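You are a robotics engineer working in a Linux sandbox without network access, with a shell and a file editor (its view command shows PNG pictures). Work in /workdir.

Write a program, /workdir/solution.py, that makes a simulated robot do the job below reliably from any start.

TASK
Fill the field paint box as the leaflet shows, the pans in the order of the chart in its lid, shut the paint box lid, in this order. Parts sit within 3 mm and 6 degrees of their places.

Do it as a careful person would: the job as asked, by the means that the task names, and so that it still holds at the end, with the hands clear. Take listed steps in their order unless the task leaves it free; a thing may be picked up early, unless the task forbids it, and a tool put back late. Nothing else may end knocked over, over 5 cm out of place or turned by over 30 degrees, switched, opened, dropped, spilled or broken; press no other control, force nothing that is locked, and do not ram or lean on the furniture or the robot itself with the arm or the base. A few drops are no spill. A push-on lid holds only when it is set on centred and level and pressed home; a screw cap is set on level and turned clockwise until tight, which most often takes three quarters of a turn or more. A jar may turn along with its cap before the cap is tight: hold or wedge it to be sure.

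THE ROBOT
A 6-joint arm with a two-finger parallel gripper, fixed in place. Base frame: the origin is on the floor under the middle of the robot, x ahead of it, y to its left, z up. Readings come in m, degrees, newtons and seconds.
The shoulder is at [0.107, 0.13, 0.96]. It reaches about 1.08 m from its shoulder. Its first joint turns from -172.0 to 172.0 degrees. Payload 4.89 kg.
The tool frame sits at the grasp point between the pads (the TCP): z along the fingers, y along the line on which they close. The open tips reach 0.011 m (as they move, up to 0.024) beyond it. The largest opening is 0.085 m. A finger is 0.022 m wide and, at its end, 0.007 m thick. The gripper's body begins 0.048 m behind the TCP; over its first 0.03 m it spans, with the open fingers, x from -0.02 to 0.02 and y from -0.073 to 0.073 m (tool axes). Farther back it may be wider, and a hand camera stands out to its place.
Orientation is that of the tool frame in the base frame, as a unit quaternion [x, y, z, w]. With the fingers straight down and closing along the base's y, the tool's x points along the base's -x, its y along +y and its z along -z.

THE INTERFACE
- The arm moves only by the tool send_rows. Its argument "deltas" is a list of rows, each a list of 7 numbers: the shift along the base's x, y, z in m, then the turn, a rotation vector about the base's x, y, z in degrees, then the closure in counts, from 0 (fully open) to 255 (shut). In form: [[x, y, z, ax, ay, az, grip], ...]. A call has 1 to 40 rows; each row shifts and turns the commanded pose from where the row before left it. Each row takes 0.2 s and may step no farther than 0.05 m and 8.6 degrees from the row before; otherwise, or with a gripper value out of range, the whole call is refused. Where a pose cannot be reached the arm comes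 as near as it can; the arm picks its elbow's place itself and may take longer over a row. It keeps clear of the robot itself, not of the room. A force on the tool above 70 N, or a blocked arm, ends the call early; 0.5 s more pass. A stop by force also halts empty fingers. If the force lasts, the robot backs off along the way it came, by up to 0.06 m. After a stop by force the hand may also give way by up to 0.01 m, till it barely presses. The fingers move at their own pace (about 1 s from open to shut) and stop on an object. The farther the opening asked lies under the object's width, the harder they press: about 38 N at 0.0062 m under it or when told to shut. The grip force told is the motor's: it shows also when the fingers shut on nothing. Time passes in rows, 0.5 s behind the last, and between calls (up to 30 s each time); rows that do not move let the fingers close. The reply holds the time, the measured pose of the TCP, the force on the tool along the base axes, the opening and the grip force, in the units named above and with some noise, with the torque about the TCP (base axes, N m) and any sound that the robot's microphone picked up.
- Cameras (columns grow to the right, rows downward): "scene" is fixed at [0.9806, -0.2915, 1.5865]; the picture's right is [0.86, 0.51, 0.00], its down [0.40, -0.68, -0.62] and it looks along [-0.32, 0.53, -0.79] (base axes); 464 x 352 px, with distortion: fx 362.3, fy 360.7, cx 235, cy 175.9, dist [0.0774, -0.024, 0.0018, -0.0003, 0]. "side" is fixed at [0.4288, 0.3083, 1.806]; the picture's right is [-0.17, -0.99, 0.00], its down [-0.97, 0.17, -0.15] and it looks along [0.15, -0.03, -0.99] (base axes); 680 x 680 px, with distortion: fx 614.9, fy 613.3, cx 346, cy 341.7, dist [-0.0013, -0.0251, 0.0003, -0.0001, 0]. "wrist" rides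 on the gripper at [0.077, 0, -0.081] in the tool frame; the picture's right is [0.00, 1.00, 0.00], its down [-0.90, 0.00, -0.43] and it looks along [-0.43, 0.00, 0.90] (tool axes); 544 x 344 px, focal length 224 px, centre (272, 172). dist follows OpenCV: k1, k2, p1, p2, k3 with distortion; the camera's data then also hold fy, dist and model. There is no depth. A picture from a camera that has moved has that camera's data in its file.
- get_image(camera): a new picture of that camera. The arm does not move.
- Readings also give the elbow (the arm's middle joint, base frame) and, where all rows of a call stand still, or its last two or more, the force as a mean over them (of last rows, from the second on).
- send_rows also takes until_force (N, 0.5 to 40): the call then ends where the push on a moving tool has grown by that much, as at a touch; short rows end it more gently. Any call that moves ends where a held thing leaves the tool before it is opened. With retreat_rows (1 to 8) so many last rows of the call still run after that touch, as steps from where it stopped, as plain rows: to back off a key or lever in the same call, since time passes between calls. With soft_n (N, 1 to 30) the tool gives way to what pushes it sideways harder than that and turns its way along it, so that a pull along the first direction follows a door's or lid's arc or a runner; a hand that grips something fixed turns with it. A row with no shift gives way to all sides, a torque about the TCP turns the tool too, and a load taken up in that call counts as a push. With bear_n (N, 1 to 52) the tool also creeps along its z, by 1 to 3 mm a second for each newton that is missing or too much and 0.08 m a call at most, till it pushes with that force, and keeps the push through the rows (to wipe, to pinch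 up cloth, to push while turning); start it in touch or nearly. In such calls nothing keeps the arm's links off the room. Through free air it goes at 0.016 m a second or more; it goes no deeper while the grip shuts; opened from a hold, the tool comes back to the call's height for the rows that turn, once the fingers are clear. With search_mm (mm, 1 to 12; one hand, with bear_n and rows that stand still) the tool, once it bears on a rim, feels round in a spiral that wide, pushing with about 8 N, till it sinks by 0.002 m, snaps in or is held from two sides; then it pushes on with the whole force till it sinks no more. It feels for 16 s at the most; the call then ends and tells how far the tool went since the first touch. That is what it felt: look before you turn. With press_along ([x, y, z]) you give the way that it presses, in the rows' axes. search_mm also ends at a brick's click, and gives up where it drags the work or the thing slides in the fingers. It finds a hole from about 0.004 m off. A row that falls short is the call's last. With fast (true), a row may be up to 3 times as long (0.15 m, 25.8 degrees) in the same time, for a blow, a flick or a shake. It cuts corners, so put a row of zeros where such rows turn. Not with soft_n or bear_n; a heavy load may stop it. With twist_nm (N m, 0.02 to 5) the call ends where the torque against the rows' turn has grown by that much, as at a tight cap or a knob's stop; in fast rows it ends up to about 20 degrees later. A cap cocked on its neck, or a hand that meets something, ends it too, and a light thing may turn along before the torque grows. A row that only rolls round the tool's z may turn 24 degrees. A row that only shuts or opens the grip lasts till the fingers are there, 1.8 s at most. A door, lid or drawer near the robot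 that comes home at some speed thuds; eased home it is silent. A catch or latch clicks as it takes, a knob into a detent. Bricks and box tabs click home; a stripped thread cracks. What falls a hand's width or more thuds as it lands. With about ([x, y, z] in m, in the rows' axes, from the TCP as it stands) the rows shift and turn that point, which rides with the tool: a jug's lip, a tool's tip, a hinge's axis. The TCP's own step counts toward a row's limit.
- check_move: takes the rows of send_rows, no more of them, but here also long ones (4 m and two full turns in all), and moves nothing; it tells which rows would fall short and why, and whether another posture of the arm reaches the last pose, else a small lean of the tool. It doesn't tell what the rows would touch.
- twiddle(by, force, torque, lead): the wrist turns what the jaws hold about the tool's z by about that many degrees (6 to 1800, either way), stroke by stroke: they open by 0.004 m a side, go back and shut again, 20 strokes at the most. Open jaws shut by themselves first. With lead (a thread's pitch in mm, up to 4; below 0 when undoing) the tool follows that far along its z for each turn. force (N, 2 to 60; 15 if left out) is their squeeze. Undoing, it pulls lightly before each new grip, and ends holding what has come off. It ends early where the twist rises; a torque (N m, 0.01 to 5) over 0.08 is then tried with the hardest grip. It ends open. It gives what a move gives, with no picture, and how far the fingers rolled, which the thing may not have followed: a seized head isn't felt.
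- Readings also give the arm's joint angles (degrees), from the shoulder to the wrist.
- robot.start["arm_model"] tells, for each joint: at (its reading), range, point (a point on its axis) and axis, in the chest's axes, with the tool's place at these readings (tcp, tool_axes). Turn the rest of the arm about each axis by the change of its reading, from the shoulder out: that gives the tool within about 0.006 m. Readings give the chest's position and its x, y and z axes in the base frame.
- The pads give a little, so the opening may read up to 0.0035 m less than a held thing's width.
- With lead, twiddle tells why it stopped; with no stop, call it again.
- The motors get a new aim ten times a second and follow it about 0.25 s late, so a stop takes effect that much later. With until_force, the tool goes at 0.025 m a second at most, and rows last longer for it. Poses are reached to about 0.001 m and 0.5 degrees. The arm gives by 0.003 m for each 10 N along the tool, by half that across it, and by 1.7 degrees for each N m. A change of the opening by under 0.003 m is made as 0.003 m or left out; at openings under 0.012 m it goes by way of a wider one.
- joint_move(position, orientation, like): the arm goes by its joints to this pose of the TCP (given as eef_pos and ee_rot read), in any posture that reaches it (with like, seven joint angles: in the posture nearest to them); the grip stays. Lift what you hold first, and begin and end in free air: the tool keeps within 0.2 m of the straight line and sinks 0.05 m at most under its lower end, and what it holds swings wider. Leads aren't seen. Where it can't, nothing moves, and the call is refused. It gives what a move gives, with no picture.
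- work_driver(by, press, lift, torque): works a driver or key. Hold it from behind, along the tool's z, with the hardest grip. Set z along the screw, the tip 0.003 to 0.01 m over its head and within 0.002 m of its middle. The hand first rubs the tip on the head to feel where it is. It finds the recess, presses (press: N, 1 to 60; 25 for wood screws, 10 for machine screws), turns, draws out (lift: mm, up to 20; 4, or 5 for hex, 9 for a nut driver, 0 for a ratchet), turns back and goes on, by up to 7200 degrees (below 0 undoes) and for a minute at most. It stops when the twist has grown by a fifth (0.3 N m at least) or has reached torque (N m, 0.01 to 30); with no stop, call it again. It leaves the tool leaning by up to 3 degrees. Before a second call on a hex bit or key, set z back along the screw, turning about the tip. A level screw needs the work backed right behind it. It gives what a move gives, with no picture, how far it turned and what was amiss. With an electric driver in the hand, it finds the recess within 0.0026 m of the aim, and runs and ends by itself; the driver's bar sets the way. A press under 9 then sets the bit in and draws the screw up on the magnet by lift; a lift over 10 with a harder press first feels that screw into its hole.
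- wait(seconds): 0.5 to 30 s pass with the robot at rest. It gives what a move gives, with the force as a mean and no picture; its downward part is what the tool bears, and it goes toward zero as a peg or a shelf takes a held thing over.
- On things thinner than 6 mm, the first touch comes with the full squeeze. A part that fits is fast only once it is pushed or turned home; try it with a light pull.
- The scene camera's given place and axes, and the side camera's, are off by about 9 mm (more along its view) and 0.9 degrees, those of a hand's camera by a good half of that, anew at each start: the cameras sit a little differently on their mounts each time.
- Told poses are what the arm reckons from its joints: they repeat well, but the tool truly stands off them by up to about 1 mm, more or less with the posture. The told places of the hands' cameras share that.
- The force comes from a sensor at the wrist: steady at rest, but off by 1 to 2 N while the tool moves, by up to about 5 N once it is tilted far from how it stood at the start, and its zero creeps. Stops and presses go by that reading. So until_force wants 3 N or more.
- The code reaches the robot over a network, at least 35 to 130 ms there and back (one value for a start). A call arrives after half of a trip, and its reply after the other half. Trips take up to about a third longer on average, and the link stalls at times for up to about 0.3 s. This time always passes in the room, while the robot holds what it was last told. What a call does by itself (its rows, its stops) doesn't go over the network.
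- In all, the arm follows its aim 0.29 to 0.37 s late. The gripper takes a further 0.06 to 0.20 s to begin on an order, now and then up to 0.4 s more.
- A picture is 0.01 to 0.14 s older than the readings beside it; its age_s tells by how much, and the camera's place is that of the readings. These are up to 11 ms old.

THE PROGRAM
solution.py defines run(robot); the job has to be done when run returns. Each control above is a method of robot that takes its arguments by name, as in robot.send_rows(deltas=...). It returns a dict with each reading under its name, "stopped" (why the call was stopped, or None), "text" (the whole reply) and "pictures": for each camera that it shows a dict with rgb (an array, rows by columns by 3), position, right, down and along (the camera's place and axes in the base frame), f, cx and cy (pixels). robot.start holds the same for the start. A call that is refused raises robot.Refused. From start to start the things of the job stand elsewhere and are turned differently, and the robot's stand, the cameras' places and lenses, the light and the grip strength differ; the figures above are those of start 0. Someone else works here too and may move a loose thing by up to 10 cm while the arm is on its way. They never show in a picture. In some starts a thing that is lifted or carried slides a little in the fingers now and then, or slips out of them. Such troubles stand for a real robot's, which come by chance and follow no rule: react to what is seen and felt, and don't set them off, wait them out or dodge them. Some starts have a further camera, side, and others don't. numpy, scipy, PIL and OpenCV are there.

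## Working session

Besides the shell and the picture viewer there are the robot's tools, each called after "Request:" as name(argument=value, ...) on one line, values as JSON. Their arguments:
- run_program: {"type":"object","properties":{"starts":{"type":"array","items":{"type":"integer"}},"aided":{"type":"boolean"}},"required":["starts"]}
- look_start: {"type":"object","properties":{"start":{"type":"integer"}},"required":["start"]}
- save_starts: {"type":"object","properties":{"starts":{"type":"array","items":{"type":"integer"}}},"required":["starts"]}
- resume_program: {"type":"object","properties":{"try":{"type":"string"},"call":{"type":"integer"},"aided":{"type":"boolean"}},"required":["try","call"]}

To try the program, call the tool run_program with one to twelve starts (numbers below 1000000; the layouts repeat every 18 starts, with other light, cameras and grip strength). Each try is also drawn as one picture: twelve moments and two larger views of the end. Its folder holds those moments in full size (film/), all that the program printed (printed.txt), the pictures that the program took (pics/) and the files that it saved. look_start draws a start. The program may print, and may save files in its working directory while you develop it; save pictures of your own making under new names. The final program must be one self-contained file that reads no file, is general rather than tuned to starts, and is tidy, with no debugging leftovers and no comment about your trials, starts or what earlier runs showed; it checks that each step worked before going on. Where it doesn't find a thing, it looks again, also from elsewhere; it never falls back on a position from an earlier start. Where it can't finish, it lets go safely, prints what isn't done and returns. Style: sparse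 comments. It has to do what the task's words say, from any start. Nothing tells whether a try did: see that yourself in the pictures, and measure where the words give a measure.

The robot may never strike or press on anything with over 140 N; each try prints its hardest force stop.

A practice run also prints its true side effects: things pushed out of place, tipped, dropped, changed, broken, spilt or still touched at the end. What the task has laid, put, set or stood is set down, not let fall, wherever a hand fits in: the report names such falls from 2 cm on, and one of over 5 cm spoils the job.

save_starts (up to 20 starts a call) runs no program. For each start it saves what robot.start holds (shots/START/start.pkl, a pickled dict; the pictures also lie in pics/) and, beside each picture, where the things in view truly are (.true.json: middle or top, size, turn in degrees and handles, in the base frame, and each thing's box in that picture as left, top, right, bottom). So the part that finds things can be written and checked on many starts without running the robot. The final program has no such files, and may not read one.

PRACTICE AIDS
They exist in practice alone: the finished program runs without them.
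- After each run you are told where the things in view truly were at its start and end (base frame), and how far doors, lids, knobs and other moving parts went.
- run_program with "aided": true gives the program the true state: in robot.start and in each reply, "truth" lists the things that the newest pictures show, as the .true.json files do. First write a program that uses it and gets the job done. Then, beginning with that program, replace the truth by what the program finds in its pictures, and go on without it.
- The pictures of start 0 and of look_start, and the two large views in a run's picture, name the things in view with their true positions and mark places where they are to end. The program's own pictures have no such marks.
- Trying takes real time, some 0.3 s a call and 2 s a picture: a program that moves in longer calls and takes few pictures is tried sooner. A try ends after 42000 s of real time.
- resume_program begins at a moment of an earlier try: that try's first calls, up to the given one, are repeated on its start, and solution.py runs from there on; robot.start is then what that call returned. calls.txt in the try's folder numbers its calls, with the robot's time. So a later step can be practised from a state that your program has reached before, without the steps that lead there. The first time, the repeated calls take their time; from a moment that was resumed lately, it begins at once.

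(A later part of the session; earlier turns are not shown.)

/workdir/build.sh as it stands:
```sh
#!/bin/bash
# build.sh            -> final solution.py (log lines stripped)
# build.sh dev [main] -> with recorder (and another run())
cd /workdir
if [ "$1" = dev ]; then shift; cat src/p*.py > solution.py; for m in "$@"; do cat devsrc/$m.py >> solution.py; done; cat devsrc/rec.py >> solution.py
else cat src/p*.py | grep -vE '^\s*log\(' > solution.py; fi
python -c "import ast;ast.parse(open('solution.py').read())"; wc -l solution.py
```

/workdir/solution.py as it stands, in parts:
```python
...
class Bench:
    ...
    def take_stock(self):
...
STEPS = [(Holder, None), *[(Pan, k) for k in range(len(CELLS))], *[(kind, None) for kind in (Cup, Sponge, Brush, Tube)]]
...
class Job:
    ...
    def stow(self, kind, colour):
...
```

```bash
cd /workdir; cat src/p8_hand.py
```

```text
# ---------------------------------------------------------------- picking up and setting down

STEEPEST, RELEASE, HOVER, LEAST_LIFT = 66.0, 3.6, 15.0, 12.0
STAGES = [(s * x, y) for s in (-1, 1) for x in range(170, 291, 30) for y in range(-100, 51, 30)]
NUDGES = [(0, 0), (-0.8, 0), (0.8, 0), (0, -0.8), (0, 0.8), (-1.6, 0), (1.6, 0)]
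BENDS = sorted(itertools.product((0, 12, -12, 25, -25, 38, -38), (0, 5, -5, 10, -10)),
               key=lambda bend: abs(bend[0]) + 3 * abs(bend[1]))
ATTITUDES = np.array([tool_pose((0, 0, 0), yaw, pitch) @ turn(Z, spin)
                      for yaw in range(0, 360, 10) for pitch in range(0, 66, 5) for spin in range(0, 360, 30)])
DRAG_LENGTH, DRAG_HEIGHT = 35.0, 7.0
SLIDING, IN_FINGERS = (3, 3, 0.05, 0.02, 0.02, 4), (0.3, 2, 2, 4, 1, 1)

Pick = collections.namedtuple("Pick", "T up rise opening cost")
Transfer = collections.namedtuple("Transfer", "grip pick stage")


class Hand:
    """Plans and makes the transfer of one thing, to its seat or to a stage for a new grip."""

    def __init__(self, bench):
        self.bench, self.arm, self.plan = bench, bench.arm, bench.plan
        self.hold = self.bias = self.taken_at = self.way_back = self.width = self.widths = None
        self.blocked, self.drawn = [], []

    def effort(self, T):
        stretch, _, roll, _ = self.arm.solve(T)
        return 0.1 * lean(T) + 400 * max(0, stretch[0] - 0.975) + 0.2 * max(0, abs(roll[0]) - 150)

    def way_in(self, thing, T, width):
        """How the fingers can get round the thing to pose T, and away with it; or None."""
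        plan, skip = self.plan, [thing]
        if lean(T) > STEEPEST or not self.arm.reaches(T)[0] or plan.room(T, width, skip=skip, fingers=0.5)[0] < 0:
            return None
        load = moved(thing.blocks(), inv(T))
        lift = plan.hover(T, CARRY_HEIGHT, width, load)[2, 3] - T[2, 3]
        ups = [unit(Z - T[2, 1] * T[:3, 1])]
        ups += [-T[:3, 2], unit(ups[0] - T[:3, 2])] * bool(between(ups[0], -T[:3, 2]) > 5)
        for height, up, extra in itertools.product((max(lift, 20), LEAST_LIFT), ups, (16, 10, 6)):
            path = np.array([shift(*d * up / up[2]) @ T for d in np.linspace(0, height, 6)])
            if self.arm.reaches(path, STRETCHED).all():
                room = plan.room(path, width + extra, skip=skip, fingers=0.5).min()
                if room > 0 and plan.room(path[2:], width, load, skip, -0.5).min() > 0:
                    cost = self.effort(T) - 0.4 * extra - 2 * min(room, 3) + 20 * (height == LEAST_LIFT)
                    return Pick(T, up, height / up[2], width + extra, cost)
        return None

    def way_out(self, thing, goal, hold, width, drops, margin=0.3):
        """The cost of letting go over the goal, and the lowest tool pose for it; or None."""
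        for drop in drops:
            T = shift(z=drop) @ goal @ inv(hold)
            path = np.array([shift(z=z) @ T for z in (0, 5, 10, 20, 30)])
            if lean(T) > STEEPEST or not self.arm.reaches(path).all():
                return None
            room = min(self.plan.room(path, gap, skip=[thing], fingers=margin, body=2).min()
                       for gap in (width, width + RELEASE))
            if room > 0:
                return self.effort(T) + 2 * drop - 3 * min(room, 2), T
        return None

    def has_routes(self, thing, grip, pick, goal):
        above, load = shift(*pick.rise * pick.up) @ pick.T, moved(thing.solids, inv(grip.T))
        over = self.plan.hover(shift(z=HOVER + thing.drops[-1]) @ goal @ grip.T, 21, grip.width, load)
        return (self.plan.route(above, over, grip.width, load, [thing]) is not None
                and self.plan.course(above, pick.opening) is not None)

    def to_seat(self, thing):
        seat, options = self.bench.seat(thing), []
        for grip in thing.grips():
            out = self.way_out(thing, seat, inv(grip.T), grip.width, thing.drops)
            if out:
                cost = grip.cost + out[0] + 0.02 * norm((out[1] @ self.arm.rig.mount)[:2, 3])
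                options += [(cost + 0.3 * lean(thing.T @ A @ grip.T), grip, A) for A in thing.alike]
        roll_now, found = self.arm.solve(self.arm.aimed)[2][0], []
        for cost, grip, A in sorted(options, key=lambda o: o[0]):
            pick = self.way_in(thing, thing.T @ A @ grip.T, grip.width) if len(found) < 24 else None
            if pick:
                rolls = self.arm.solve([pick.T, seat @ grip.T])[2]
                cost += pick.cost + 0.01 * (abs(rolls[0] - roll_now) + abs(rolls[1] - rolls[0]))
                found.append((cost, grip, pick))
        return next((Transfer(grip, pick, None) for _, grip, pick in sorted(found, key=lambda f: f[0])[:5]
                     if self.has_routes(thing, grip, pick, seat)), None)

    def stages(self, thing):
        """Free spots on the mat, best first."""
        others = [b for b in self.bench.obstacles([thing]) if b.corners()[:, 2].max() > 1]
        spots = np.array([(x, y, 5.0) for x, y in STAGES])
        free = np.min([b.distance(spots) for b in others], 0) - norm(thing.half[:2])
        costs = 0.03 * norm(spots - thing.at, axis=1) - np.minimum(free, 45)
        costs += sum(60 * (norm(spots[:, :2] - spot, axis=1) < 45) for spot in self.blocked)
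        costs += 600 * np.maximum(0, self.arm.solve([tool_pose(p + 40 * Z, 0) for p in spots])[0] - 0.93)
        return [spots[i, :2] for i in np.argsort(costs) if free[i] > 6][:6]

    def stage_for(self, thing, resting, spots, hold, width, origin):
        """Where, and turned which way, the thing can be set down in that resting pose; or None."""
        def cost(S):
            return self.effort(S @ inv(hold)) + 0.03 * norm(rotvec(S @ inv(origin @ hold)))

        for spot in spots:
            for stage in sorted((flat(*spot, 0, yaw) @ resting for yaw in range(0, 360, 30)), key=cost):
                if self.way_out(thing, stage, hold, width, Thing.drops) and self.handy(thing, stage):
                    return stage
        return None

    def reachable_grips(self, thing, grips, skew=0, roll=0, way=0 * X):
        """Those grips that have room, with the hand so far askew and the thing shifted that way; each with its pose."""
        upwards, found, T = thing.lying()[0][2, :3], [], shift(*way) @ thing.T
        for width in {g.width for g in grips}:
            some = [g for g in grips if g.width == width and (45 + 9 * abs(roll)) * g.cost < 2500]
            poses = np.reshape([T @ turn(upwards, skew) @ turn(np.cross(upwards, g.T[:3, 1]), roll) @ g.T
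                                for g in some], (-1, 4, 4))
            near = np.flatnonzero(self.arm.reaches(poses)) if some else []
            if len(near):
                room = self.plan.room(poses[near], width + 6, skip=[thing], fingers=0.5)
                found += [(some[i], poses[i]) for i in near[room > 0]]
        return found

    def to_stage(self, thing):
        """A transfer to a free spot on the mat, from where the thing is nearer to being stowed."""
        spots, loose = self.stages(thing), [g for g in thing.loose_grips() if lean(thing.T @ g.T) < STEEPEST]
        for bend in BENDS if thing.skews else BENDS[:1]:
            reachable = self.reachable_grips(thing, loose, *bend)
            for resting in thing.restings():
                options = [(g.cost + 0.006 * (lean(T) ** 2 + lean(resting @ g.T) ** 2), g, T) for g, T in reachable
                           if lean(resting @ g.T) < STEEPEST - 2]
                tries = 0
                for _, grip, T in sorted(options, key=lambda o: o[0]):
                    if any(bend):
                        grip = grip._replace(width=2 * thing.half @ abs(T[:3, 1] @ thing.T[:3, :3]))
                    hand = moved(finger_blocks(grip.width) + HAND_BODY, resting @ grip.T)
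                    pick = lowest(hand) > -1 and self.way_in(thing, T, grip.width)
                    if pick:
                        stage = self.stage_for(thing, resting, spots, inv(grip.T), grip.width, T)
                        if stage is not None and self.has_routes(thing, grip, pick, stage):
                            return Transfer(grip, pick, stage)
                        tries += 1
                        if tries == 4:
                            break
        return None

    def handy(self, thing, stage):
        """Whether the next grip will have room there."""
        there = type(thing)(stage)
        if type(thing) is Pan and there.upper_face:
            return True
        level = shift(*there.at) @ there.lying()[0]
        poses = np.array([level @ A @ g.T for g in thing.grips()[:2] for A in thing.alike[:12]])
        return (self.arm.reaches(poses, 0.985)
                & (self.plan.room(poses, thing.grips()[0].width + 16, skip=[thing]) > 0)).any()

    def take(self, thing, transfer, views):
        """Check that the thing is still there, grip it and lift it."""
        arm, pick, screens = self.arm, transfer.pick, self.bench.screens()
        if not self.plan.travel(shift(*pick.rise * pick.up) @ pick.T, pick.opening):
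            raise Trouble("there is no way to it")
        view, again = arm.look(), copy.copy(thing)
        if not thing.level:
            again.refine([view, *views], screens, (2, 2, 2, 2, 2, 2))
        again.refine([view], screens, SLIDING)
        log("pregrasp", again.fit, again.at - thing.at, rotvec(again.T @ inv(thing.T)))
        if again.fit < thing.sure - 0.2 or norm(again.at - thing.at) > 6:
            self.bench.puzzling_views = [view]
            raise Trouble("it is not where it was")
        spin = rotvec(again.T @ inv(thing.T))[2]
        T, thing.T = shift(*again.at) @ turn(Z, spin) @ shift(*-thing.at) @ pick.T, again.T
        self.way_back = shift(*pick.rise * pick.up) @ T
        near = shift(*min(HOVER, pick.rise) * pick.up) @ T
        if not (arm.settle(near, 0.7) and arm.move(T, stride=3, until_force=TOUCH)):
            raise Trouble("the fingers met something")
        self.close_on(thing, transfer.grip.width)
        if not self.holding():
            arm.grip(pick.opening)
            raise Trouble("the grip did not hold")
        thing.held, thing.stowed = True, False
        self.learn_hold(thing)
        self.taken_at = thing.T
        if not arm.move(self.way_back, stride=8):
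            raise Trouble("it could not be lifted")
        self.way_back = None

    def close_on(self, thing, width):
        """Shut the fingers; a thing that is taken askew may turn square to them."""
        arm = self.arm
        across = thing.T[:3, :3].T @ arm.pose[:3, 1]
        square = np.eye(3)[abs(across).argmax()] * np.sign(across)
        least = min(width, 2 * thing.half @ abs(square)) if thing.skews else width
        arm.grip(least - thing.squeeze)
        if thing.springy:
            arm.steady_grip()
        log("gripped", arm.gap, arm.squeeze, arm.force, width, least)
        self.width, self.widths = width, (max(arm.opening - 1.5, 0.5 * least), width + 3)
        if thing.skews and arm.gap < least + 1.5:
            self.width, thing.T = least, thing.T @ swing(square, across)

    def holding(self):
        return self.arm.squeeze > 1.5 and self.widths[0] < self.arm.gap < self.widths[1]

    def fit_held(self, thing, view, hold, slack, doubt=0.2):
        """The thing's place in the fingers according to the view, or None."""
        tool, other = self.arm.pose, copy.copy(thing)
        other.T = tool @ hold
        fingers = moved(finger_blocks(self.arm.gap), tool)
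        other.refine([view], fingers, slack, (6, 3, 2, 2), turn(Z, bearing(tool[:3, 1])))
        log("held", other.fit, (inv(tool) @ other.T - hold)[:3, 3], rotvec(inv(tool) @ other.T @ inv(hold)), self.arm.gap, self.arm.squeeze)
        return inv(tool) @ other.T if other.fit > thing.sure - doubt else None

    def learn_hold(self, thing):
        """Before the thing is lifted, see how it looks in the fingers; slides are judged against that."""
        view, hold = self.arm.look(), inv(self.arm.pose) @ thing.T
        self.hold = shift(y=-hold[1, 3]) @ hold
        shoved = self.fit_held(thing, view, self.hold, (0.3, 3, 0.05, 0.02, 0.02, 1), -0.1)
        if shoved is not None and norm((shoved - self.hold)[:3, 3]) > 1.5:
            self.hold = shoved
        seen = self.fit_held(thing, view, self.hold, IN_FINGERS)
        self.bias = np.eye(4) if seen is None else inv(seen) @ self.hold
        thing.T = self.arm.pose @ self.hold

    def see_held(self, thing):
        """A view in which the thing's place in the fingers is checked."""
        view = self.arm.look()
        if not self.holding():
            raise Trouble("it slipped out")
        before = self.hold @ inv(self.bias)
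        seen = self.fit_held(thing, view, before, IN_FINGERS)
        if seen is not None:
            sight = unit((before - self.arm.rig.mount)[:3, 3])
            change = norm(np.cross((seen - before)[:3, 3], sight)), norm(rotvec(seen @ inv(before)))
            if np.greater(change, thing.tremor).any():
                self.hold = seen @ self.bias
                log("SLID")
        thing.T = self.arm.pose @ self.hold
        return view

    def release_pose(self, thing, grip, stage):
        """The tool's pose for letting go, and the thing's after that. A slight tilt is left to right itself."""
        if stage is None:
            goal, drops = self.bench.seat(thing) @ shift(thing.lead), thing.drops
        else:
            goal, drops = stage, Thing.drops + (4.5, 6.0, 8.0)
        held = goal @ grip.T @ self.hold
        goal = min((goal @ A for A in thing.alike), key=lambda G: norm(rotvec(held @ inv(G))))
        if stage is not None:
            goal = flat(*goal[:3, 3], rotvec(held @ inv(goal))[2]) @ attitude(goal)
        tilt = rotvec(held @ inv(goal)) * (1, 1, 0)
        for margin, allowed in itertools.product((0.3, -0.7, -2), (thing.tremor[1], 10 if stage is None else 25)):
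            G = shift(*goal[:3, 3]) @ turn(unit(tilt), min(norm(tilt), allowed)) @ attitude(goal)
            G = shift(z=lowest(moved(thing.solids, goal)) - lowest(moved(thing.solids, G))) @ G
            out = self.way_out(thing, G, self.hold, self.width, drops, margin)
            if out:
                log("drop", (out[1] @ self.hold)[2, 3] - goal[2, 3], margin, tilt)
                return out[1], goal
        raise Trouble("it sits badly in the fingers")

    def put(self, thing, grip, stage):
        """Carry the held thing to the stage, or else to its seat, lower it and let go."""
        arm, load = self.arm, moved(thing.solids, self.hold)
        T, goal = self.release_pose(thing, grip, stage)
        above = self.plan.hover(shift(z=HOVER) @ T, 21, self.width, load)
        way = self.plan.route(arm.aimed, above, self.width, load)
        if way is None:
            raise Trouble("there is no way to carry it")
        self.plan.follow(way, self.width, load)
        for nudge in NUDGES if stage is None else NUDGES[:1]:
            view = self.see_held(thing)
            if stage is None:
                self.bench.track(view)
            T, goal = self.release_pose(thing, grip, stage)
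            T, entry = shift(*nudge) @ T, thing.entry - ((T @ self.hold)[2, 3] - goal[2, 3])
            self.way_back = shift(z=HOVER) @ T
            if self.lower(T, entry) < (np.clip(entry - 1.5, 1.2, 2.2) if stage is None else 5.5):
                break
            arm.move(self.way_back, above, stride=8)
        else:
            self.blocked.append(goal[:2, 3])
            raise Trouble("it does not go down")
        arm.grip(max(arm.gap, self.width) + RELEASE + 0.6)
        thing.held, thing.T, self.way_back = False, goal, None
        arm.move(shift(z=30) @ T, stride=8)

    def lower(self, T, entry):
        """Go down to T, which lies entry below where the thing may catch. Gives how far above it was held up."""
        arm = self.arm
        touched = not arm.settle(shift(z=max(entry, 0) + 2.5) @ T)
        if not touched:
            arm.move(arm.aimed, rest=4)
            free = arm.force
            touched = not arm.move(T, stride=1.2, rest=5, until_force=TOUCH) or arm.force[2] > free[2] + 2
            log("down", touched, arm.force - free, (arm.pose - T)[:3, 3], entry)
        short = arm.pose[2, 3] - T[2, 3]
        if touched:
            arm.move(shift(z=short + 0.4) @ T)
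        if not self.holding():
            raise Trouble("it slipped out")
        return short * touched

    def stroke(self, T, way, gap, height):
        """From that height over T, press lightly on what lies under the finger tip, and draw it that way."""
        arm = self.arm
        if not self.plan.travel(shift(z=height) @ T, gap):
            raise Trouble("there is no way to it")
        self.way_back = shift(z=height) @ T
        arm.settle(shift(z=4) @ T)
        if any(push > 2.5 for push in arm.creep(T, 2.5, 0.5, 5.5)):
            log("stroke", way, arm.pose[2, 3] - T[2, 3], arm.force, gap, lean(T))
            arm.move(shift(*way) @ arm.aimed, stride=max(0.8, norm(way) / 20), until_force=12)
        arm.move(shift(z=3) @ arm.aimed, stride=0.8)
        arm.move(shift(z=height - 3) @ arm.aimed, stride=8)
        self.way_back = None

    def nudge(self, rod, seat):
        """Roll or draw a rod towards the middle of its bay."""
        off = apply(inv(seat), rod.at)
        way = np.clip(-off[1] * rod.gearing, -8, 8) * Y if abs(off[1]) > abs(off[0]) else -off[0] * X
        start = off * (1, 1, 0) + rod.crest - way / 4
        start[1] = max(start[1], -2.6 - min(way[1], 0))
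        poses = [seat @ tool_pose(start + tip_reach(0) * Z, yaw) for yaw in (0, 180)]
        self.stroke(min(poses, key=lambda T: abs(self.arm.solve(T)[2][0])), way, 0, HOVER + 3)

    def ease(self, poses, gap, thing):
        """For each pose, the least of its margins in room, in reach and in roll."""
        stretch, _, roll, _ = self.arm.solve(poses)
        ease = np.minimum(1000 * (STRETCHED - stretch), ROLL_LIMIT - abs(roll))
        if ease.max() > 0:
            ease[ease > 0] = np.minimum(ease[ease > 0], self.plan.room(poses[ease > 0], gap, skip=[thing]))
        return ease

    def drag_ways(self, thing):
        """The free ways to draw the thing that have not been tried yet, each with its merit."""
        levels, solids = self.bench.levels, moved(thing.blocks(), shift(z=1.5))
        loose = [g for g in thing.loose_grips() if lean(thing.T @ g.T) < STEEPEST]
        tried = [way for start, way in self.drawn if norm(start - thing.at) < 8]
        for way in DRAG_LENGTH * ring(1, 0, count=24)[:, :3]:
            steps = np.array([shift(*k * way) for k in np.linspace(0.25, 1, 4)])
            if (clearance(steps, solids, self.bench.obstacles([thing])).min() > 0
                    and min(levels(thing.at + way)) >= min(levels(thing.at))
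                    and all(between(way, other) > 20 for other in tried)):
                merit = 0.2 * (abs(thing.at[0] + way[0]) - abs(thing.at[0]))
                merit += 4 * np.log1p(len(self.reachable_grips(thing, loose, way=way)))
                # A tip that is drawn across a rod slips off it.
                yield merit - isinstance(thing, Rod) * norm(np.cross(way, thing.T[:3, 0])), way, steps

    def drags(self, thing):
        """The strokes by which one finger tip can draw the thing along, each with its merit."""
        ways = list(self.drag_ways(thing))
        for gap in (WIDEST, WIDEST / 2):
            poses = ATTITUDES.copy()
            corners = poses[:, :3, :3] @ np.vstack([b.corners() for b in finger_blocks(gap)]).T
            tips = corners[np.arange(len(poses)), :, corners[:, 2].argmin(1)]
            poses[:, :3, 3] = thing.at + thing.lying()[1] * Z - tips
            ease = np.minimum(*[self.ease(shift(z=z) @ poses, gap, thing) for z in (0, DRAG_HEIGHT)])
            best = np.argsort(-ease)[:min(300, (ease > 0).sum())]
            for merit, way, steps in ways if len(best) else ():
                at_end = self.ease(shift(*way + DRAG_HEIGHT * Z) @ poses[best], gap, thing)
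                merits = merit + np.minimum(at_end, 12) + np.minimum(ease[best], 6)
                for i in np.argsort(-merits)[:4]:
                    if at_end[i] > 0 and self.ease(steps @ poses[best[i]], gap, thing).min() > 0:
                        yield merits[i], poses[best[i]], way, gap

    def drag(self, thing):
        """Draw a thing that cannot be gripped to where the hand has more room."""
        for _, T, way, gap in sorted(self.drags(thing), key=lambda d: -d[0])[:12:2]:
            if self.plan.course(shift(z=DRAG_HEIGHT) @ T, gap):
                self.drawn.append((thing.at, way))
                self.stroke(T, way, gap, DRAG_HEIGHT)
                thing.T = shift(*way) @ thing.T
                return
        raise Trouble("it cannot be gripped")

    def recover(self):
        """After a failed step: get clear, and set down what is still held."""
        arm, thing = self.arm, next((t for t in self.bench.things if t.held), None)
        for _ in range(4):
            back, self.way_back = self.way_back, None
            arm.move(arm.aimed if back is None else back, stride=8)
            if not (thing and thing.held and self.holding()):
                break
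            with contextlib.suppress(Trouble):
                self.see_held(thing)
                resting = shift(z=thing.lying()[1]) @ thing.lying()[0]
                stage = self.stage_for(thing, resting, self.stages(thing), self.hold, self.width, arm.pose)
                self.put(thing, Grip(inv(self.hold), self.width, 0), self.taken_at if stage is None else stage)
        if thing and thing.held:
            if self.holding():
                self.let_go(thing)
            thing.held, thing.T = False, arm.pose @ self.hold
            thing.T[2, 3] = max(self.bench.levels(thing.at)) + thing.rise
            self.bench.last_seen[type(thing), thing.colour] = thing.at
            self.bench.falls.append(thing.at)
            way = self.plan.route(arm.aimed, self.plan.hover(arm.aimed, 45, arm.gap), arm.gap, skip=[thing])
            arm.move(*way or [arm.aimed], stride=8)

    def let_go(self, thing):
        """Lower the thing onto whatever is below, and open."""
        arm = self.arm
        arm.move(shift(z=-MAT_THICK - lowest(moved(thing.solids, arm.pose @ self.hold))) @ arm.aimed,
                 stride=2, until_force=TOUCH)
        arm.grip(max(arm.gap, self.width) + RELEASE + 0.6)
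```

```bash
cd /workdir; cat devsrc/rec.py; cat dev.py | head -120; cat > devsrc/exp6.py <<'EOF'


# ---- dev experiment: only the first steps
def _work(self):
    self.bench.take_stock()
    for step in STEPS[:3]:
        self.stow(*step)


Job.work = _work
EOF
./build.sh dev exp6
```

```text
# ---- dev recorder
import pickle as _pickle, time as _time, traceback as _tb
np.set_printoptions(precision=2, suppress=True, linewidth=170)
_LOG = {"calls": [], "views": [], "tag": "", "lines": []}
_look = Arm.look


def _fmt(a):
    if isinstance(a, (float, np.floating)):
        return f"{a:.2f}"
    if isinstance(a, np.ndarray):
        return "[" + " ".join(f"{x:.1f}" for x in a.ravel()) + "]"
    if isinstance(a, (tuple, list)):
        return "(" + " ".join(map(_fmt, a)) + ")"
    return str(a)


def log(*a):
    _LOG["lines"].append(f"c{len(_LOG['calls'])} v{len(_LOG['views']) - 1} " + " ".join(map(_fmt, a)))


def _look_and_keep(self):
    v = _look(self)
    v.index = len(_LOG["views"])
    b = _LOG.get("bench")
    _LOG["views"].append(dict(call=len(_LOG["calls"]) - 1, tool=v.tool, gap=v.gap, tag=_LOG["tag"],
                              work=self.rig.work, mount=self.rig.mount, light=self.rig.light,
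                              state=b and dict(box=b.box, lid_angle=b.lid_angle, chart=b.chart,
                                               mat=(b.mat.T, b.mat.half), leaflet=(b.leaflet.T, b.leaflet.half),
                                               fixtures=[(f.T, f.half) for f in b.fixtures],
                                               things=[(type(t).__name__, dict(t.__dict__)) for t in b.things])))
    _LOG["rig"] = self.rig
    return v


Arm.look = _look_and_keep
_bench_init = Bench.__init__


def _keep_bench(self, arm):
    _bench_init(self, arm)
    _LOG["bench"] = self


Bench.__init__ = _keep_bench


class _Recorder:
    def __init__(self, robot):
        self._robot, self.start, self.Refused = robot, robot.start, robot.Refused
        _LOG["start"] = robot.start

    def __getattr__(self, name):
        def call(**kw):
            reply = getattr(self._robot, name)(**kw)
            keep = dict(reply)
            if name != "get_image":
                keep["pictures"] = {}
            _LOG["calls"].append((name, kw, keep))
            return reply
        return call


_run = run


def run(robot):
    t = _time.process_time()
    try:
        _run(_Recorder(robot))
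    except Exception:
        print(_tb.format_exc()[-900:])
    finally:
        rig = _LOG.pop("rig", None)
        _LOG.pop("bench", None)
        if rig:
            _LOG["work"], _LOG["mount"], _LOG["light"] = rig.work, rig.mount, rig.light
        _pickle.dump(_LOG, open("log.pkl", "wb"))
        open("log.txt", "w").write("\n".join(_LOG["lines"]) + "\n")
        print("cpu", round(_time.process_time() - t), "calls", len(_LOG["calls"]), "views", len(_LOG["views"]))


def _trouble_init(self, *a):
    Exception.__init__(self, *a)
    log("TROUBLE", *a)


Trouble.__init__ = _trouble_init
_work = Job.work


def _work_traced(self):
    try:
        _work(self)
    except Exception:
        log(_tb.format_exc()[-900:])
        raise


Job.work = _work_traced
import glob,os,pickle,json,re,sys,time
for f in sorted(glob.glob('/workdir/src/p*.py')): exec(compile(open(f).read(),f,'exec'))
def log(*a): print(*a) if VERBOSE else None
VERBOSE=False
np.set_printoptions(precision=2,suppress=True,linewidth=160)
def start(i): return pickle.load(open(f'/workdir/shots/{i}/start.pkl','rb'))
def truth(i):
    out=[]
    for f in sorted(glob.glob(f'/workdir/shots/{i%18}/pics/*.true.json')):
        for t in json.load(open(f))['things']:
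            if not any(t['name']==o['name'] and t['centre']==o['centre'] for o in out): out.append(t)
    return out
def true_work(i):
    h=[t for t in truth(i) if t['name']=='pan holder'][0]
    return flat(1000*h['centre'][0],1000*h['centre'][1],751,h['yaw'])@shift(235.4,-119.9,0)
def big(view,sc): return cv2.resize(view.rgb[:,:,::-1],None,fx=sc,fy=sc,interpolation=cv2.INTER_CUBIC)
def draw(view,shape,T,img,sc,col=(0,255,0),blocks=(),fingers=True):
    Tc=inv(view.pose)@T; s=Sighting(view,shape,Tc,2,blocks,fingers)
    for u,ok in zip(view.pixels(apply(Tc,s.points)),s.agrees(Tc)):
        cv2.circle(img,tuple(np.int32((u+0.5)*sc)),1,col if ok>0.3 else (0,0,255),-1)
def sheet(ims,n,out='/workdir/v/a.png'):
    ims=list(ims)
    while len(ims)%n: ims.append(np.zeros_like(ims[0]))
    cv2.imwrite(out,np.vstack([np.hstack(ims[i:i+n]) for i in range(0,len(ims),n)]))
def crop(view,centre,half=40,sc=3,img=None):
    u=view.project(centre); img=big(view,sc) if img is None else img
    return cv2.getRectSubPix(img,(2*half*sc,2*half*sc),tuple(map(float,(u+0.5)*sc)))
class FakeRobot:
    def __init__(s,st): s.start=st
def start_view(i):
    s=start(i); arm=Arm(FakeRobot(s))
    return arm,View(s['pictures']['wrist'],arm.rig,arm.at,arm.gap)
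def last(i,k=-1): return sorted(glob.glob(f'/workdir/runs/*_start{i}/log.pkl'))[k]
def load(path,final=True):
    L=pickle.load(open(path if str(path).endswith('.pkl') else f'/workdir/runs/{path}/log.pkl','rb'))
    arm=Arm(FakeRobot(L['start'])); rig=arm.rig
    if final: rig.work,rig.mount,rig.light=L['work'],L['mount'],L.get('light',rig.light)
    class Lazy:
        kept={}
        def __len__(s): return len(L['views'])
        def __getitem__(s,k):
            if isinstance(k,slice): return [s[i] for i in range(len(s))[k]]
            if k>=len(s): raise IndexError
            if k not in s.kept:
                if len(s.kept)>60: s.kept.clear()
                d=L['views'][k]; v=View(L['calls'][d['call']][2]['pictures']['wrist'],rig,d['tool'],d['gap']); v.tag=d['tag']; v.index=k; v.call=d['call']+1; s.kept[k]=v
            return s.kept[k]
    return L,arm,Lazy()
COL={0:'007_start0',**{i:f'008_start{i}' for i in (1,2,5,8,10,11,13)}}
def tpos(arm,t): return apply(inv(arm.rig.work),1000*np.array(t['centre']))
def tyaw(arm,t): return wrap(t['yaw']-rotvec(arm.rig.work)[2])
def recal(r):
    L,arm,V=load(r); b=Bench(arm)
    b.lid_angle=calibrate(arm.rig,[v for v in V if v.tag=='cal'])
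    for v in V: v.update()
    return L,arm,V,b
def cached(r):
    f=f'/tmp/cal_{r}.pkl'
    if not os.path.exists(f):
        L,arm,V,b=recal(r); pickle.dump((arm.rig.work,arm.rig.mount,arm.rig.light,b.lid_angle),open(f,'wb'))
    L,arm,V=load(r); b=Bench(arm)
    arm.rig.work,arm.rig.mount,arm.rig.light,b.lid_angle=pickle.load(open(f,'rb'))
    for v in V: v.update()
    return L,arm,V,b
NAMES={'pan holder':Holder,'water cup':Cup,'small sponge':Sponge,'travel brush':Brush,'gouache tube':Tube,'paint pan':Pan}
def describe(arm,L,t):
    c=[u for u in L['things'] if NAMES[u['name']] is type(t)]
    s=f"{t.name[-6:]} {t.at.round(1)} fit {t.fit:.2f} n{t.seen} {'L' if t.level else '-'} tilt {between(t.T[:3,2],Z):.0f}"
    if c:
        u=min(c,key=lambda u:norm(tpos(arm,u)-t.at)); e=t.at+(9*Z if type(t) is Holder else 0)-tpos(arm,u)
        return s+f" | err {e.round(1)} {wrap(bearing(t.T[:3,0])-tyaw(arm,u),360 if type(t) in(Tube,Brush) else 180):.1f} true tilt {u['tilt']}",norm(e),u
    return s,0,None

def bench_at(L,arm,k):
    """bench state as it was when view k was taken"""
    s=L['views'][k]['state']; b=Bench(arm); b.box,b.lid_angle,b.chart=s['box'],s['lid_angle'],s['chart']
    b.mat,b.leaflet=Block(*s['mat']),Block(*s['leaflet']); b.fixtures=[Block(*f) for f in s['fixtures']]
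    for n,d in s['things']:
        t=globals()[n](d['T']); t.__dict__.update(d); b.things.append(t)
    arm.at=arm.aim=L['views'][k]['tool']; arm.gap=arm.opening=L['views'][k]['gap']
    return b
def calls(L,arm,a,b):
    for c in range(a,b+1):
        n,kw,r=L['calls'][c-1]
        if n!='send_rows': print(c,n); continue
        P=inv(arm.rig.work)@reading_pose(r); d=np.array(kw['deltas'])
        print(c,len(d),'d',(inv(arm.rig.work)[:3,:3]@d[:,:3].sum(0)*1000).round(1),'g',int(d[-1,6]),'p',P[:3,3].round(1),'F',np.round(r.get('mean force',r['contact_force']),1),'gap',round(r['finger_gap']*1000,1),r['finger_force'],r['stopped'] or '',r['text'][r['text'].find('sound'):][:40] if 'sound' in r['text'] else '')
def overlay(v,t,half=45,sc=3,blocks=()):
    img=big(v,sc); draw(v,t.shape(apply(inv(t.T),v.eye)),t.T,img,sc,blocks=moved(blocks,inv(t.T)),fingers=not t.held); return crop(v,t.at,half,sc,img)
def truth_bench(i):
    """bench from the saved truth; tilted things are taken as level"""
    arm=Arm(FakeRobot(start(i))); arm.rig.work=true_work(i); b=Bench(arm); b.mat=Block.span((-340,340),(-141,200),(-11,0)); b.leaflet=leaflet_block(shift(y=280),(-250,250))
    for u in truth(i):
        k=NAMES[u['name']]; p=tpos(arm,u); t=k(flat(*p-(9*Z if k is Holder else 0),tyaw(arm,u))); t.u=u; t.fit=1; b.things.append(t)
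        if k is Pan: t.colour=len([x for x in b.things if type(x) is Pan])-1; t.colour%=12
    return arm,b
2448 solution.py
```

Request:
run_program(starts=[1019,1026], aided=true)

```text
start 1019: the program ran to its end; ended at 398 s after 197 calls; force stops 0; side effects: none; picture: runs/032_start1019/film.png
truly, at the start (base frame, m): pan holder middle [0.747, 0.48, 0.768], turned -90.0 degrees; paint pan middle [0.718, 0.608, 0.75], turned -106.0 degrees; paint pan middle [0.499, -0.012, 0.757], turned -62.0 degrees; paint pan middle [0.742, 0.121, 0.757], turned 18.0 degrees; paint pan middle [0.514, 0.11, 0.757], turned -136.0 degrees; paint pan middle [0.559, -0.108, 0.752], turned -168.0 degrees; paint pan middle [0.617, 0.63, 0.746], turned -2.0 degrees; paint pan middle [0.618, 0.024, 0.757], turned 5.0 degrees; paint pan middle [0.512, 0.476, 0.757], turned -172.0 degrees; paint pan middle [0.798, 0.27, 0.757], turned 10.0 degrees; paint pan middle [0.515, 0.355, 0.757], turned 50.0 degrees; paint pan middle [0.609, 0.572, 0.757], turned 138.0 degrees; paint pan middle [0.847, -0.046, 0.75], turned 176.0 degrees; travel brush middle [0.777, 0.01, 0.762], turned -90.0 degrees; gouache tube middle [0.653, 0.015, 0.757], turned -90.0 degrees; small sponge middle [0.73, -0.073, 0.759], turned 88.0 degrees
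truly, at the end (base frame, m): pan holder middle [0.639, 0.269, 0.764], turned -90.0 degrees; paint pan middle [0.669, 0.334, 0.764], turned -90.0 degrees; paint pan middle [0.669, 0.309, 0.764], turned -90.0 degrees; paint pan middle [0.793, 0.189, 0.757], turned 14.0 degrees; paint pan middle [0.514, 0.11, 0.757], turned -136.0 degrees; paint pan middle [0.559, -0.108, 0.752], turned -168.0 degrees; paint pan middle [0.617, 0.63, 0.746], turned -2.0 degrees; paint pan middle [0.618, 0.024, 0.757], turned 5.0 degrees; paint pan middle [0.512, 0.476, 0.757], turned -172.0 degrees; paint pan middle [0.798, 0.27, 0.757], turned 10.0 degrees; paint pan middle [0.515, 0.355, 0.757], turned 50.0 degrees; paint pan middle [0.609, 0.572, 0.757], turned 138.0 degrees; paint pan middle [0.586, -0.045, 0.757], turned -150.0 degrees; travel brush middle [0.777, 0.01, 0.762], turned -90.0 degrees; gouache tube middle [0.653, 0.015, 0.757], turned -90.0 degrees; small sponge middle [0.73, -0.073, 0.759], turned 88.0 degrees
Not done: paint pan 3, paint pan 4, paint pan 5, paint pan 6, paint pan 7, paint pan 8, paint pan 9, paint pan 10, paint pan 11, paint pan 12, water cup, sponge, brush, paint tube, shutting the lid.
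cpu 61 calls 197 views 57

start 1026: the program ran to its end; ended at 205 s after 101 calls; force stops 0; side effects: none; picture: runs/032_start1026/film.png
truly, at the start (base frame, m): pan holder middle [0.578, 0.479, 0.768], turned -45.0 degrees; paint pan middle [0.435, 0.383, 0.757], turned 130.0 degrees; paint pan middle [0.726, -0.029, 0.757], turned -24.0 degrees; paint pan middle [0.486, 0.233, 0.757], turned -62.0 degrees; paint pan middle [0.574, 0.16, 0.757], turned -75.0 degrees; paint pan middle [0.799, -0.086, 0.757], turned 61.0 degrees; paint pan middle [0.356, 0.385, 0.757], turned -9.0 degrees; paint pan middle [0.989, 0.202, 0.746], turned -135.0 degrees; paint pan middle [0.427, 0.297, 0.757], turned 72.0 degrees; paint pan middle [0.945, 0.269, 0.746], turned -46.0 degrees; paint pan middle [0.712, 0.416, 0.757], turned -56.0 degrees; paint pan middle [0.485, 0.619, 0.746], turned 37.0 degrees; paint pan middle [0.803, -0.018, 0.757], turned -157.0 degrees; travel brush middle [0.931, 0.168, 0.762], turned -45.0 degrees; gouache tube middle [0.863, 0.123, 0.757], turned -96.0 degrees; small sponge middle [1.002, 0.061, 0.755], turned 62.0 degrees
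truly, at the end (base frame, m): pan holder middle [0.651, 0.254, 0.764], turned -45.0 degrees; paint pan middle [0.625, 0.321, 0.764], turned 135.0 degrees; paint pan middle [0.644, 0.302, 0.764], turned 135.0 degrees; paint pan middle [0.486, 0.233, 0.757], turned -62.0 degrees; paint pan middle [0.574, 0.16, 0.757], turned -75.0 degrees; paint pan middle [0.799, -0.086, 0.757], turned 61.0 degrees; paint pan middle [0.356, 0.385, 0.757], turned -9.0 degrees; paint pan middle [0.989, 0.202, 0.746], turned -135.0 degrees; paint pan middle [0.427, 0.297, 0.757], turned 72.0 degrees; paint pan middle [0.945, 0.269, 0.746], turned -46.0 degrees; paint pan middle [0.712, 0.416, 0.757], turned -56.0 degrees; paint pan middle [0.485, 0.619, 0.746], turned 37.0 degrees; paint pan middle [0.803, -0.018, 0.757], turned -157.0 degrees; travel brush middle [0.931, 0.168, 0.762], turned -45.0 degrees; gouache tube middle [0.863, 0.123, 0.757], turned -96.0 degrees; small sponge middle [1.002, 0.061, 0.755], turned 62.0 degrees
Not done: paint pan 3, paint pan 4, paint pan 5, paint pan 6, paint pan 7, paint pan 8, paint pan 9, paint pan 10, paint pan 11, paint pan 12, water cup, sponge, brush, paint tube, shutting the lid.
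cpu 37 calls 101 views 35
```

```bash
cd /workdir; cat runs/032_start1026/log.txt; echo; cat runs/032_start1019/log.txt | cut -c1-170; head -c 1500 runs/031_start1026/calls.txt; wc -l runs/031_start10{19,26}/calls.txt
```

```text
c40 v18 == pan holder None (None [-234.9 120.1 8.1] 0.98 2 False 0.18)
c40 v18 plan pan holder None 0.18 4.00 20.00 False
c43 v19 pregrasp 0.98 [0.0 -0.1 -0.0] [-0.0 0.0 -0.0]
c46 v19 gripped 3.90 28.20 [-0.3 -0.1 0.2] 4.00 4.00
c47 v20 held 0.95 [-0.1 0.1 0.0] [-0.0 -0.0 0.0] 3.90 28.20
c47 v20 held 0.95 [-0.1 0.1 0.1] [-0.0 0.1 0.0] 3.90 28.20
c48 v20 drop 0.59 0.30 [0.1 0.2 0.0]
c50 v21 held 0.87 [-0.0 0.0 -0.1] [0.2 0.1 -0.1] 3.90 28.50
c50 v21 track box [-0.1 -0.2 -0.0 -0.0 0.0 -0.0] 0.90 0.97 (120 70)
c50 v21 drop 0.58 0.30 [0.1 0.2 0.0]
c53 v21 down False [0.0 0.1 0.4] [-0.2 0.2 -0.1] 11.02
c57 v22 track box [0.2 0.3 0.1 -0.0 0.0 0.0] 0.92 0.94 (177 81)
c57 v22 track holder [-0.1 0.1 -0.1 -0.0 0.0 -0.0] 0.97 359
c57 v22 verify 0.97 [-0.3 -0.2 -0.2] (0.41 0.24)
c62 v24 == paint pan 0 (0 [-268.5 -48.6 6.0] 0.97 2 True 0.00)
c62 v24 plan paint pan 0 0.00 30 46 False
c65 v25 pregrasp 1.00 [0.1 0.1 0.0] [0.0 0.0 0.0]
c68 v25 gripped 30.00 17.80 [0.1 0.0 -0.2] 30 30
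c69 v26 held 0.77 [-1.9 0.0 -0.0] [-0.0 -0.0 -0.1] 30.00 17.80
c69 v26 held 0.95 [-0.8 0.0 -1.6] [0.3 -1.2 -0.6] 30.00 17.80
c70 v26 drop 0.58 0.30 [-0.0 -0.1 0.0]
c72 v27 held 0.95 [0.3 0.0 -0.3] [-0.1 0.2 -0.1] 30.00 17.60
c72 v27 track box [0.0 0.1 0.0 0.0 -0.0 0.0] 1.00 0.82 (113 71)
c72 v27 track holder [-0.2 0.0 -0.1 0.0 0.0 0.0] 0.94 322
c72 v27 drop 0.58 0.30 [-0.0 -0.1 0.0]
c75 v27 down False [0.3 -0.1 0.6] [0.3 -0.2 0.2] 4.12
c79 v28 track box [-0.1 0.0 -0.0 -0.0 -0.0 0.0] 1.00 0.82 (136 80)
c79 v28 track holder [-0.6 0.0 -0.2 -0.0 -0.0 0.2] 0.99 322
c79 v28 verify 1.00 [-1.2 0.0 0.2] (1.25 2.17)
c84 v30 == paint pan 1 (1 [228.8 -134.5 6.0] 1.00 2 True 0.00)
c84 v30 plan paint pan 1 0.00 30 46 False
c87 v31 pregrasp 1.00 [0.2 0.0 0.0] [0.0 -0.0 0.1]
c90 v31 gripped 30.00 17.70 [-0.2 -0.1 -0.2] 30 30
c91 v32 held 0.95 [-0.1 -0.0 -0.0] [-0.0 -0.0 -0.1] 30.00 17.70
c91 v32 held 0.98 [0.8 0.0 -1.4] [0.1 -2.0 -0.3] 30.00 17.70
c92 v32 drop 2.38 0.30 [0.0 -0.1 0.0]
c94 v33 held 0.97 [-0.1 0.1 0.1] [-0.1 -0.2 -0.0] 30.00 17.70
c94 v33 track box [-0.2 -0.1 0.1 -0.0 0.0 -0.0] 1.00 0.91 (120 75)
c94 v33 track holder [0.0 -0.0 0.3 0.0 -0.0 -0.0] 0.97 334
c94 v33 drop 2.38 0.30 [0.0 -0.1 0.0]
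c97 v33 down False [0.2 0.1 -0.6] [-0.0 0.1 -0.4] 2.32
c101 v34 track box [0.2 -0.2 -0.1 -0.0 -0.0 -0.0] 0.97 0.87 (141 87)
c101 v34 track holder [0.2 -0.2 -0.1 -0.0 -0.0 0.0] 0.97 355
c101 v34 verify 1.00 [-0.6 0.1 0.2] (0.60 1.78)

c40 v18 == pan holder None (None [-235.0 119.4 8.0] 0.98 2 False 0.13)
c40 v18 plan pan holder None 0.13 4.00 20.00 False
c43 v19 pregrasp 0.95 [-0.0 -0.1 0.0] [-0.1 -0.0 -0.0]
c46 v19 gripped 4.00 23.60 [-0.9 0.4 -0.6] 4.00 4.00
c47 v20 held 0.93 [0.1 -0.1 0.0] [-0.0 -0.0 -0.0] 4.00 23.60
c47 v20 held 0.92 [0.1 -0.1 0.1] [-0.1 -0.0 -0.0] 4.00 23.60
c48 v20 drop 0.36 0.30 [-0.1 -0.0 -0.0]
c50 v21 held 0.89 [-0.0 -0.0 0.0] [0.0 0.1 0.0] 4.00 23.40
c50 v21 track box [0.0 -0.4 0.2 -0.0 0.0 -0.1] 0.72 0.93 (108 60)
c50 v21 drop 0.34 0.30 [-0.1 -0.0 -0.0]
c54 v21 down False [-0.0 -0.4 0.2] [-0.2 -0.4 0.4] 11.26
c58 v22 track box [-0.0 0.1 -0.0 -0.0 0.0 0.0] 0.95 0.97 (167 71)
c58 v22 track holder [-0.5 -0.1 -0.2 0.0 0.0 0.0] 0.99 353
c58 v22 verify 0.99 [-0.4 -0.2 -0.1] (0.48 0.16)
c63 v24 == paint pan 0 (None [290.8 220.7 -1.2] 1.00 2 False 80.97)
c63 v24 plan paint pan None 9.03 30.00 46.00 [290.0 -40.0 10.0]
c66 v25 pregrasp 0.63 [-0.0 0.1 -0.1] [-0.4 -0.2 -0.0]
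c69 v25 gripped 30.00 17.60 [0.9 0.2 0.1] 30.00 30.00
c70 v26 held 0.61 [0.2 -0.2 0.0] [-0.1 -0.0 0.7] 30.00 17.60
c70 v26 held 0.95 [0.2 -0.1 -1.7] [0.3 -8.5 -0.2] 30.00 17.60
c71 v26 drop 0.66 0.30 [-0.5 -0.3 -0.0]
c73 v27 held 0.84 [-0.4 -0.0 0.9] [-0.2 0.7 0.2] 30.00 16.90
c73 v27 drop 0.66 0.30 [-0.5 -0.3 -0.0]
c81 v27 down False [-0.6 -0.2 0.3] [0.5 -0.4 0.1] 4.04
c88 v29 == paint pan 0 (None [291.6 -42.3 10.0] 1.00 2 True 90.00)
c88 v29 plan paint pan None 50.00 30.00 46.00 [290.0 -40.0 6.0]
c91 v30 pregrasp 1.00 [0.6 -0.5 0.0] [-0.0 -0.0 -0.1]
c94 v30 gripped 30.00 17.40 [-1.7 1.8 -1.2] 30.00 30.00
c95 v31 held 0.60 [0.3 -0.1 0.3] [-0.1 -0.0 0.1] 30.00 17.40
c95 v31 held 0.68 [1.5 -0.2 -1.7] [0.1 -1.2 0.1] 30.00 17.40
c96 v31 drop 1.24 0.30 [-0.2 -0.1 0.0]
c98 v32 held 0.82 [-0.5 0.1 -0.0] [-0.0 0.3 0.1] 30.00 17.60
c98 v32 drop 1.24 0.30 [-0.2 -0.1 0.0]
c101 v32 down False [0.2 0.5 1.0] [-0.1 -0.1 0.2] 3.46
c108 v34 == paint pan 0 (11 [290.5 -40.9 6.0] 1.00 2 True 0.00)
c112 v36 == paint pan 0 (None [-362.9 89.8 -1.0] 1.00 2 True 90.00)
c112 v36 plan paint pan None 0.00 12.00 22.00 [-230.0 -40.0 10.0]
c115 v37 pregrasp 0.76 [0.5 0.1 0.0] [0.0 -0.0 -1.0]
c118 v37 gripped 12.50 16.10 [0.4 0.1 -0.6] 12.00 12.00
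c119 v38 held 0.64 [0.3 0.1 -0.0] [0.0 -0.0 -0.4] 12.50 16.10
c119 v38 held 0.68 [1.6 0.1 -1.5] [0.3 0.2 -0.5] 12.50 16.10
c120 v38 drop 0.63 0.30 [0.1 -0.0 -0.0]
c122 v39 held 0.69 [0.4 -0.1 -0.7] [-0.4 -0.4 0.5] 12.50 16.10
c122 v39 drop 0.63 0.30 [0.1 -0.0 -0.0]
c126 v39 down False [-0.2 -0.2 0.6] [-0.3 -0.1 -0.2] 4.07
c133 v41 == paint pan 0 (None [-231.0 -40.1 10.0] 1.00 2 False 82.85)
c133 v41 plan paint pan None 27.85 30.00 46.00 [-230.0 -40.0 6.0]
c136 v42 pregrasp 0.87 [-0.3 -0.2 -0.3] [-0.2 -1.4 0.2]
c139 v42 gripped 30.00 17.20 [-0.5 1.8 -1.1] 30.00 30.00
c140 v43 held 0.50 [-3.0 0.1 1.6] [0.1 -0.0 0.2] 30.00 17.20
c140 v43 held 0.65 [2.7 0.1 -4.8] [-0.1 1.0 0.2] 30.00 17.20
c141 v43 drop 0.82 0.30 [0.0 -1.3 -0.0]
c143 v44 held 1.00 [-2.1 -0.2 2.8] [-0.0 -6.5 -0.1] 30.00 17.50
c143 v44 drop 0.82 0.30 [0.0 -1.3 -0.0]
c146 v44 down True [-0.1 0.5 5.1] [0.3 0.3 1.8] 3.88
c154 v46 == paint pan 0 (0 [-228.8 -39.5 6.0] 1.00 2 True 0.00)
c154 v46 plan paint pan 0 0.00 30 46 False
c157 v47 pregrasp 1.00 [0.1 0.1 0.0] [-0.0 0.0 -0.2]
c160 v47 gripped 30.00 17.10 [0.5 0.2 -0.1] 30 30
c161 v48 held 0.89 [-0.6 -0.1 -0.0] [-0.0 0.0 -0.0] 30.00 17.10
c161 v48 held 0.98 [0.7 -0.2 -1.8] [0.0 1.1 0.0] 30.00 17.10
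c162 v48 drop 0.59 0.30 [-0.0 -0.1 -0.0]
c164 v49 held 0.98 [0.2 -0.0 -0.3] [-0.0 0.7 0.0] 30.00 17.90
c164 v49 track box [0.1 -0.0 0.1 0.0 -0.0 0.1] 0.99 0.84 (101 58)
c164 v49 track holder [-0.3 -0.2 -0.1 0.0 -0.0 0.0] 0.97 299
c164 v49 drop 0.59 0.30 [-0.0 -0.1 -0.0]
c168 v49 down False [-0.1 0.2 0.2] [0.3 -0.1 0.1] 4.11
c172 v50 track box [0.4 0.1 -0.2 -0.0 -0.0 0.0] 1.00 0.80 (120 70)
c172 v50 track holder [0.4 0.0 -0.2 -0.0 -0.0 -0.0] 0.98 302
c172 v50 verify 1.00 [-0.5 0.0 0.3] (0.59 1.86)
c177 v52 == paint pan 1 (1 [256.7 -128.4 6.0] 1.00 2 True 0.00)
c177 v52 plan paint pan 1 0.00 30 46 False
c180 v53 pregrasp 1.00 [0.3 0.1 0.0] [-0.0 0.0 -0.1]
c183 v53 gripped 30.00 18.00 [-0.4 -0.1 -0.9] 30 30
c184 v54 held 0.94 [-0.3 -0.1 -0.0] [0.0 -0.0 0.1] 30.00 18.00
c184 v54 held 0.95 [0.3 -0.1 -0.9] [-0.1 -2.1 0.2] 30.00 18.00
c185 v54 drop 2.46 0.30 [-0.4 -0.3 0.0]
c187 v55 held 0.98 [0.1 -0.0 -0.1] [0.2 -0.1 -0.0] 30.00 17.30
c187 v55 track box [-0.3 -0.1 0.3 -0.0 -0.0 -0.1] 0.99 0.86 (112 56)
c187 v55 track holder [-0.1 0.0 0.4 0.0 0.0 -0.1] 0.98 320
c187 v55 drop 2.46 0.30 [-0.4 -0.3 0.0]
c193 v55 down False [0.3 -0.2 0.0] [0.1 -0.2 -0.1] 2.24
c197 v56 track box [0.4 0.0 -0.2 -0.0 -0.0 0.1] 0.96 0.84 (134 69)
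c197 v56 track holder [0.3 -0.1 -0.3 -0.0 -0.0 0.0] 0.94 337
c197 v56 verify 1.00 [-1.0 0.4 0.3] (1.09 1.05)
1 3.2 s send_rows
2 3.3 s get_image
3 7.1 s send_rows
4 7.2 s get_image
5 10.0 s send_rows
6 10.1 s get_image
7 12.7 s send_rows
8 12.8 s get_image
9 16.7 s send_rows
10 16.8 s get_image
11 19.7 s send_rows
12 19.7 s get_image
13 22.4 s send_rows
14 22.5 s get_image
15 26.4 s send_rows
16 26.5 s get_image
17 37.3 s send_rows
18 37.4 s get_image
19 40.2 s send_rows
20 40.3 s get_image
21 42.8 s send_rows
22 42.9 s get_image
23 45.7 s send_rows
24 45.8 s get_image
25 48.2 s send_rows
26 50.8 s send_rows
27 50.9 s get_image
28 53.2 s send_rows
29 53.3 s get_image
30 58.6 s send_rows
31 60.5 s send_rows
32 60.6 s get_image
33 63.5 s send_rows
34 63.5 s get_image
35 66.0 s send_rows
36 66.0 s get_image
37 92.2 s send_rows
38 92.3 s get_image
39 96.5 s send_rows
40 96.6 s get_image
41 103.4 s send_rows
42 106.4 s send_rows
43 106.4 s get_image
44 108.1 s send_rows
45 110.4 s send_rows
46 112.2 s send_rows
47 112.2 s get_image
48 114.0 s send_rows
49 120.3 s send_rows
50 120.4 s get_image
51 121.8 s send_rows
52 123.6 s send_rows
53 127.7 s send_rows
54 129.0 s send_rows
55 131.0 s send_rows
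56 132.7 s send_rows
57 132.8 s get_image
58 136.4 s send_rows
59 138.5 s send_rows
60 138.6 s get_image
61 142.8 s send_rows
62 142.9 s get_image
63 148.0 s send_rows
64 151.7 s send_rows
65 151.8 s get_image
66 153.8 s send_rows
67 155.9 s send_rows
68 157.8 s send_rows
69 157.9 s get_image
70 159.9 s send_rows
71 164.3 s send_rows
72 164.4 s get_image
73 166.2 s send_rows
74 167.9 s send_rows  1908 runs/031_start1019/calls.txt
  3763 runs/031_start1026/calls.txt
  5671 total
```

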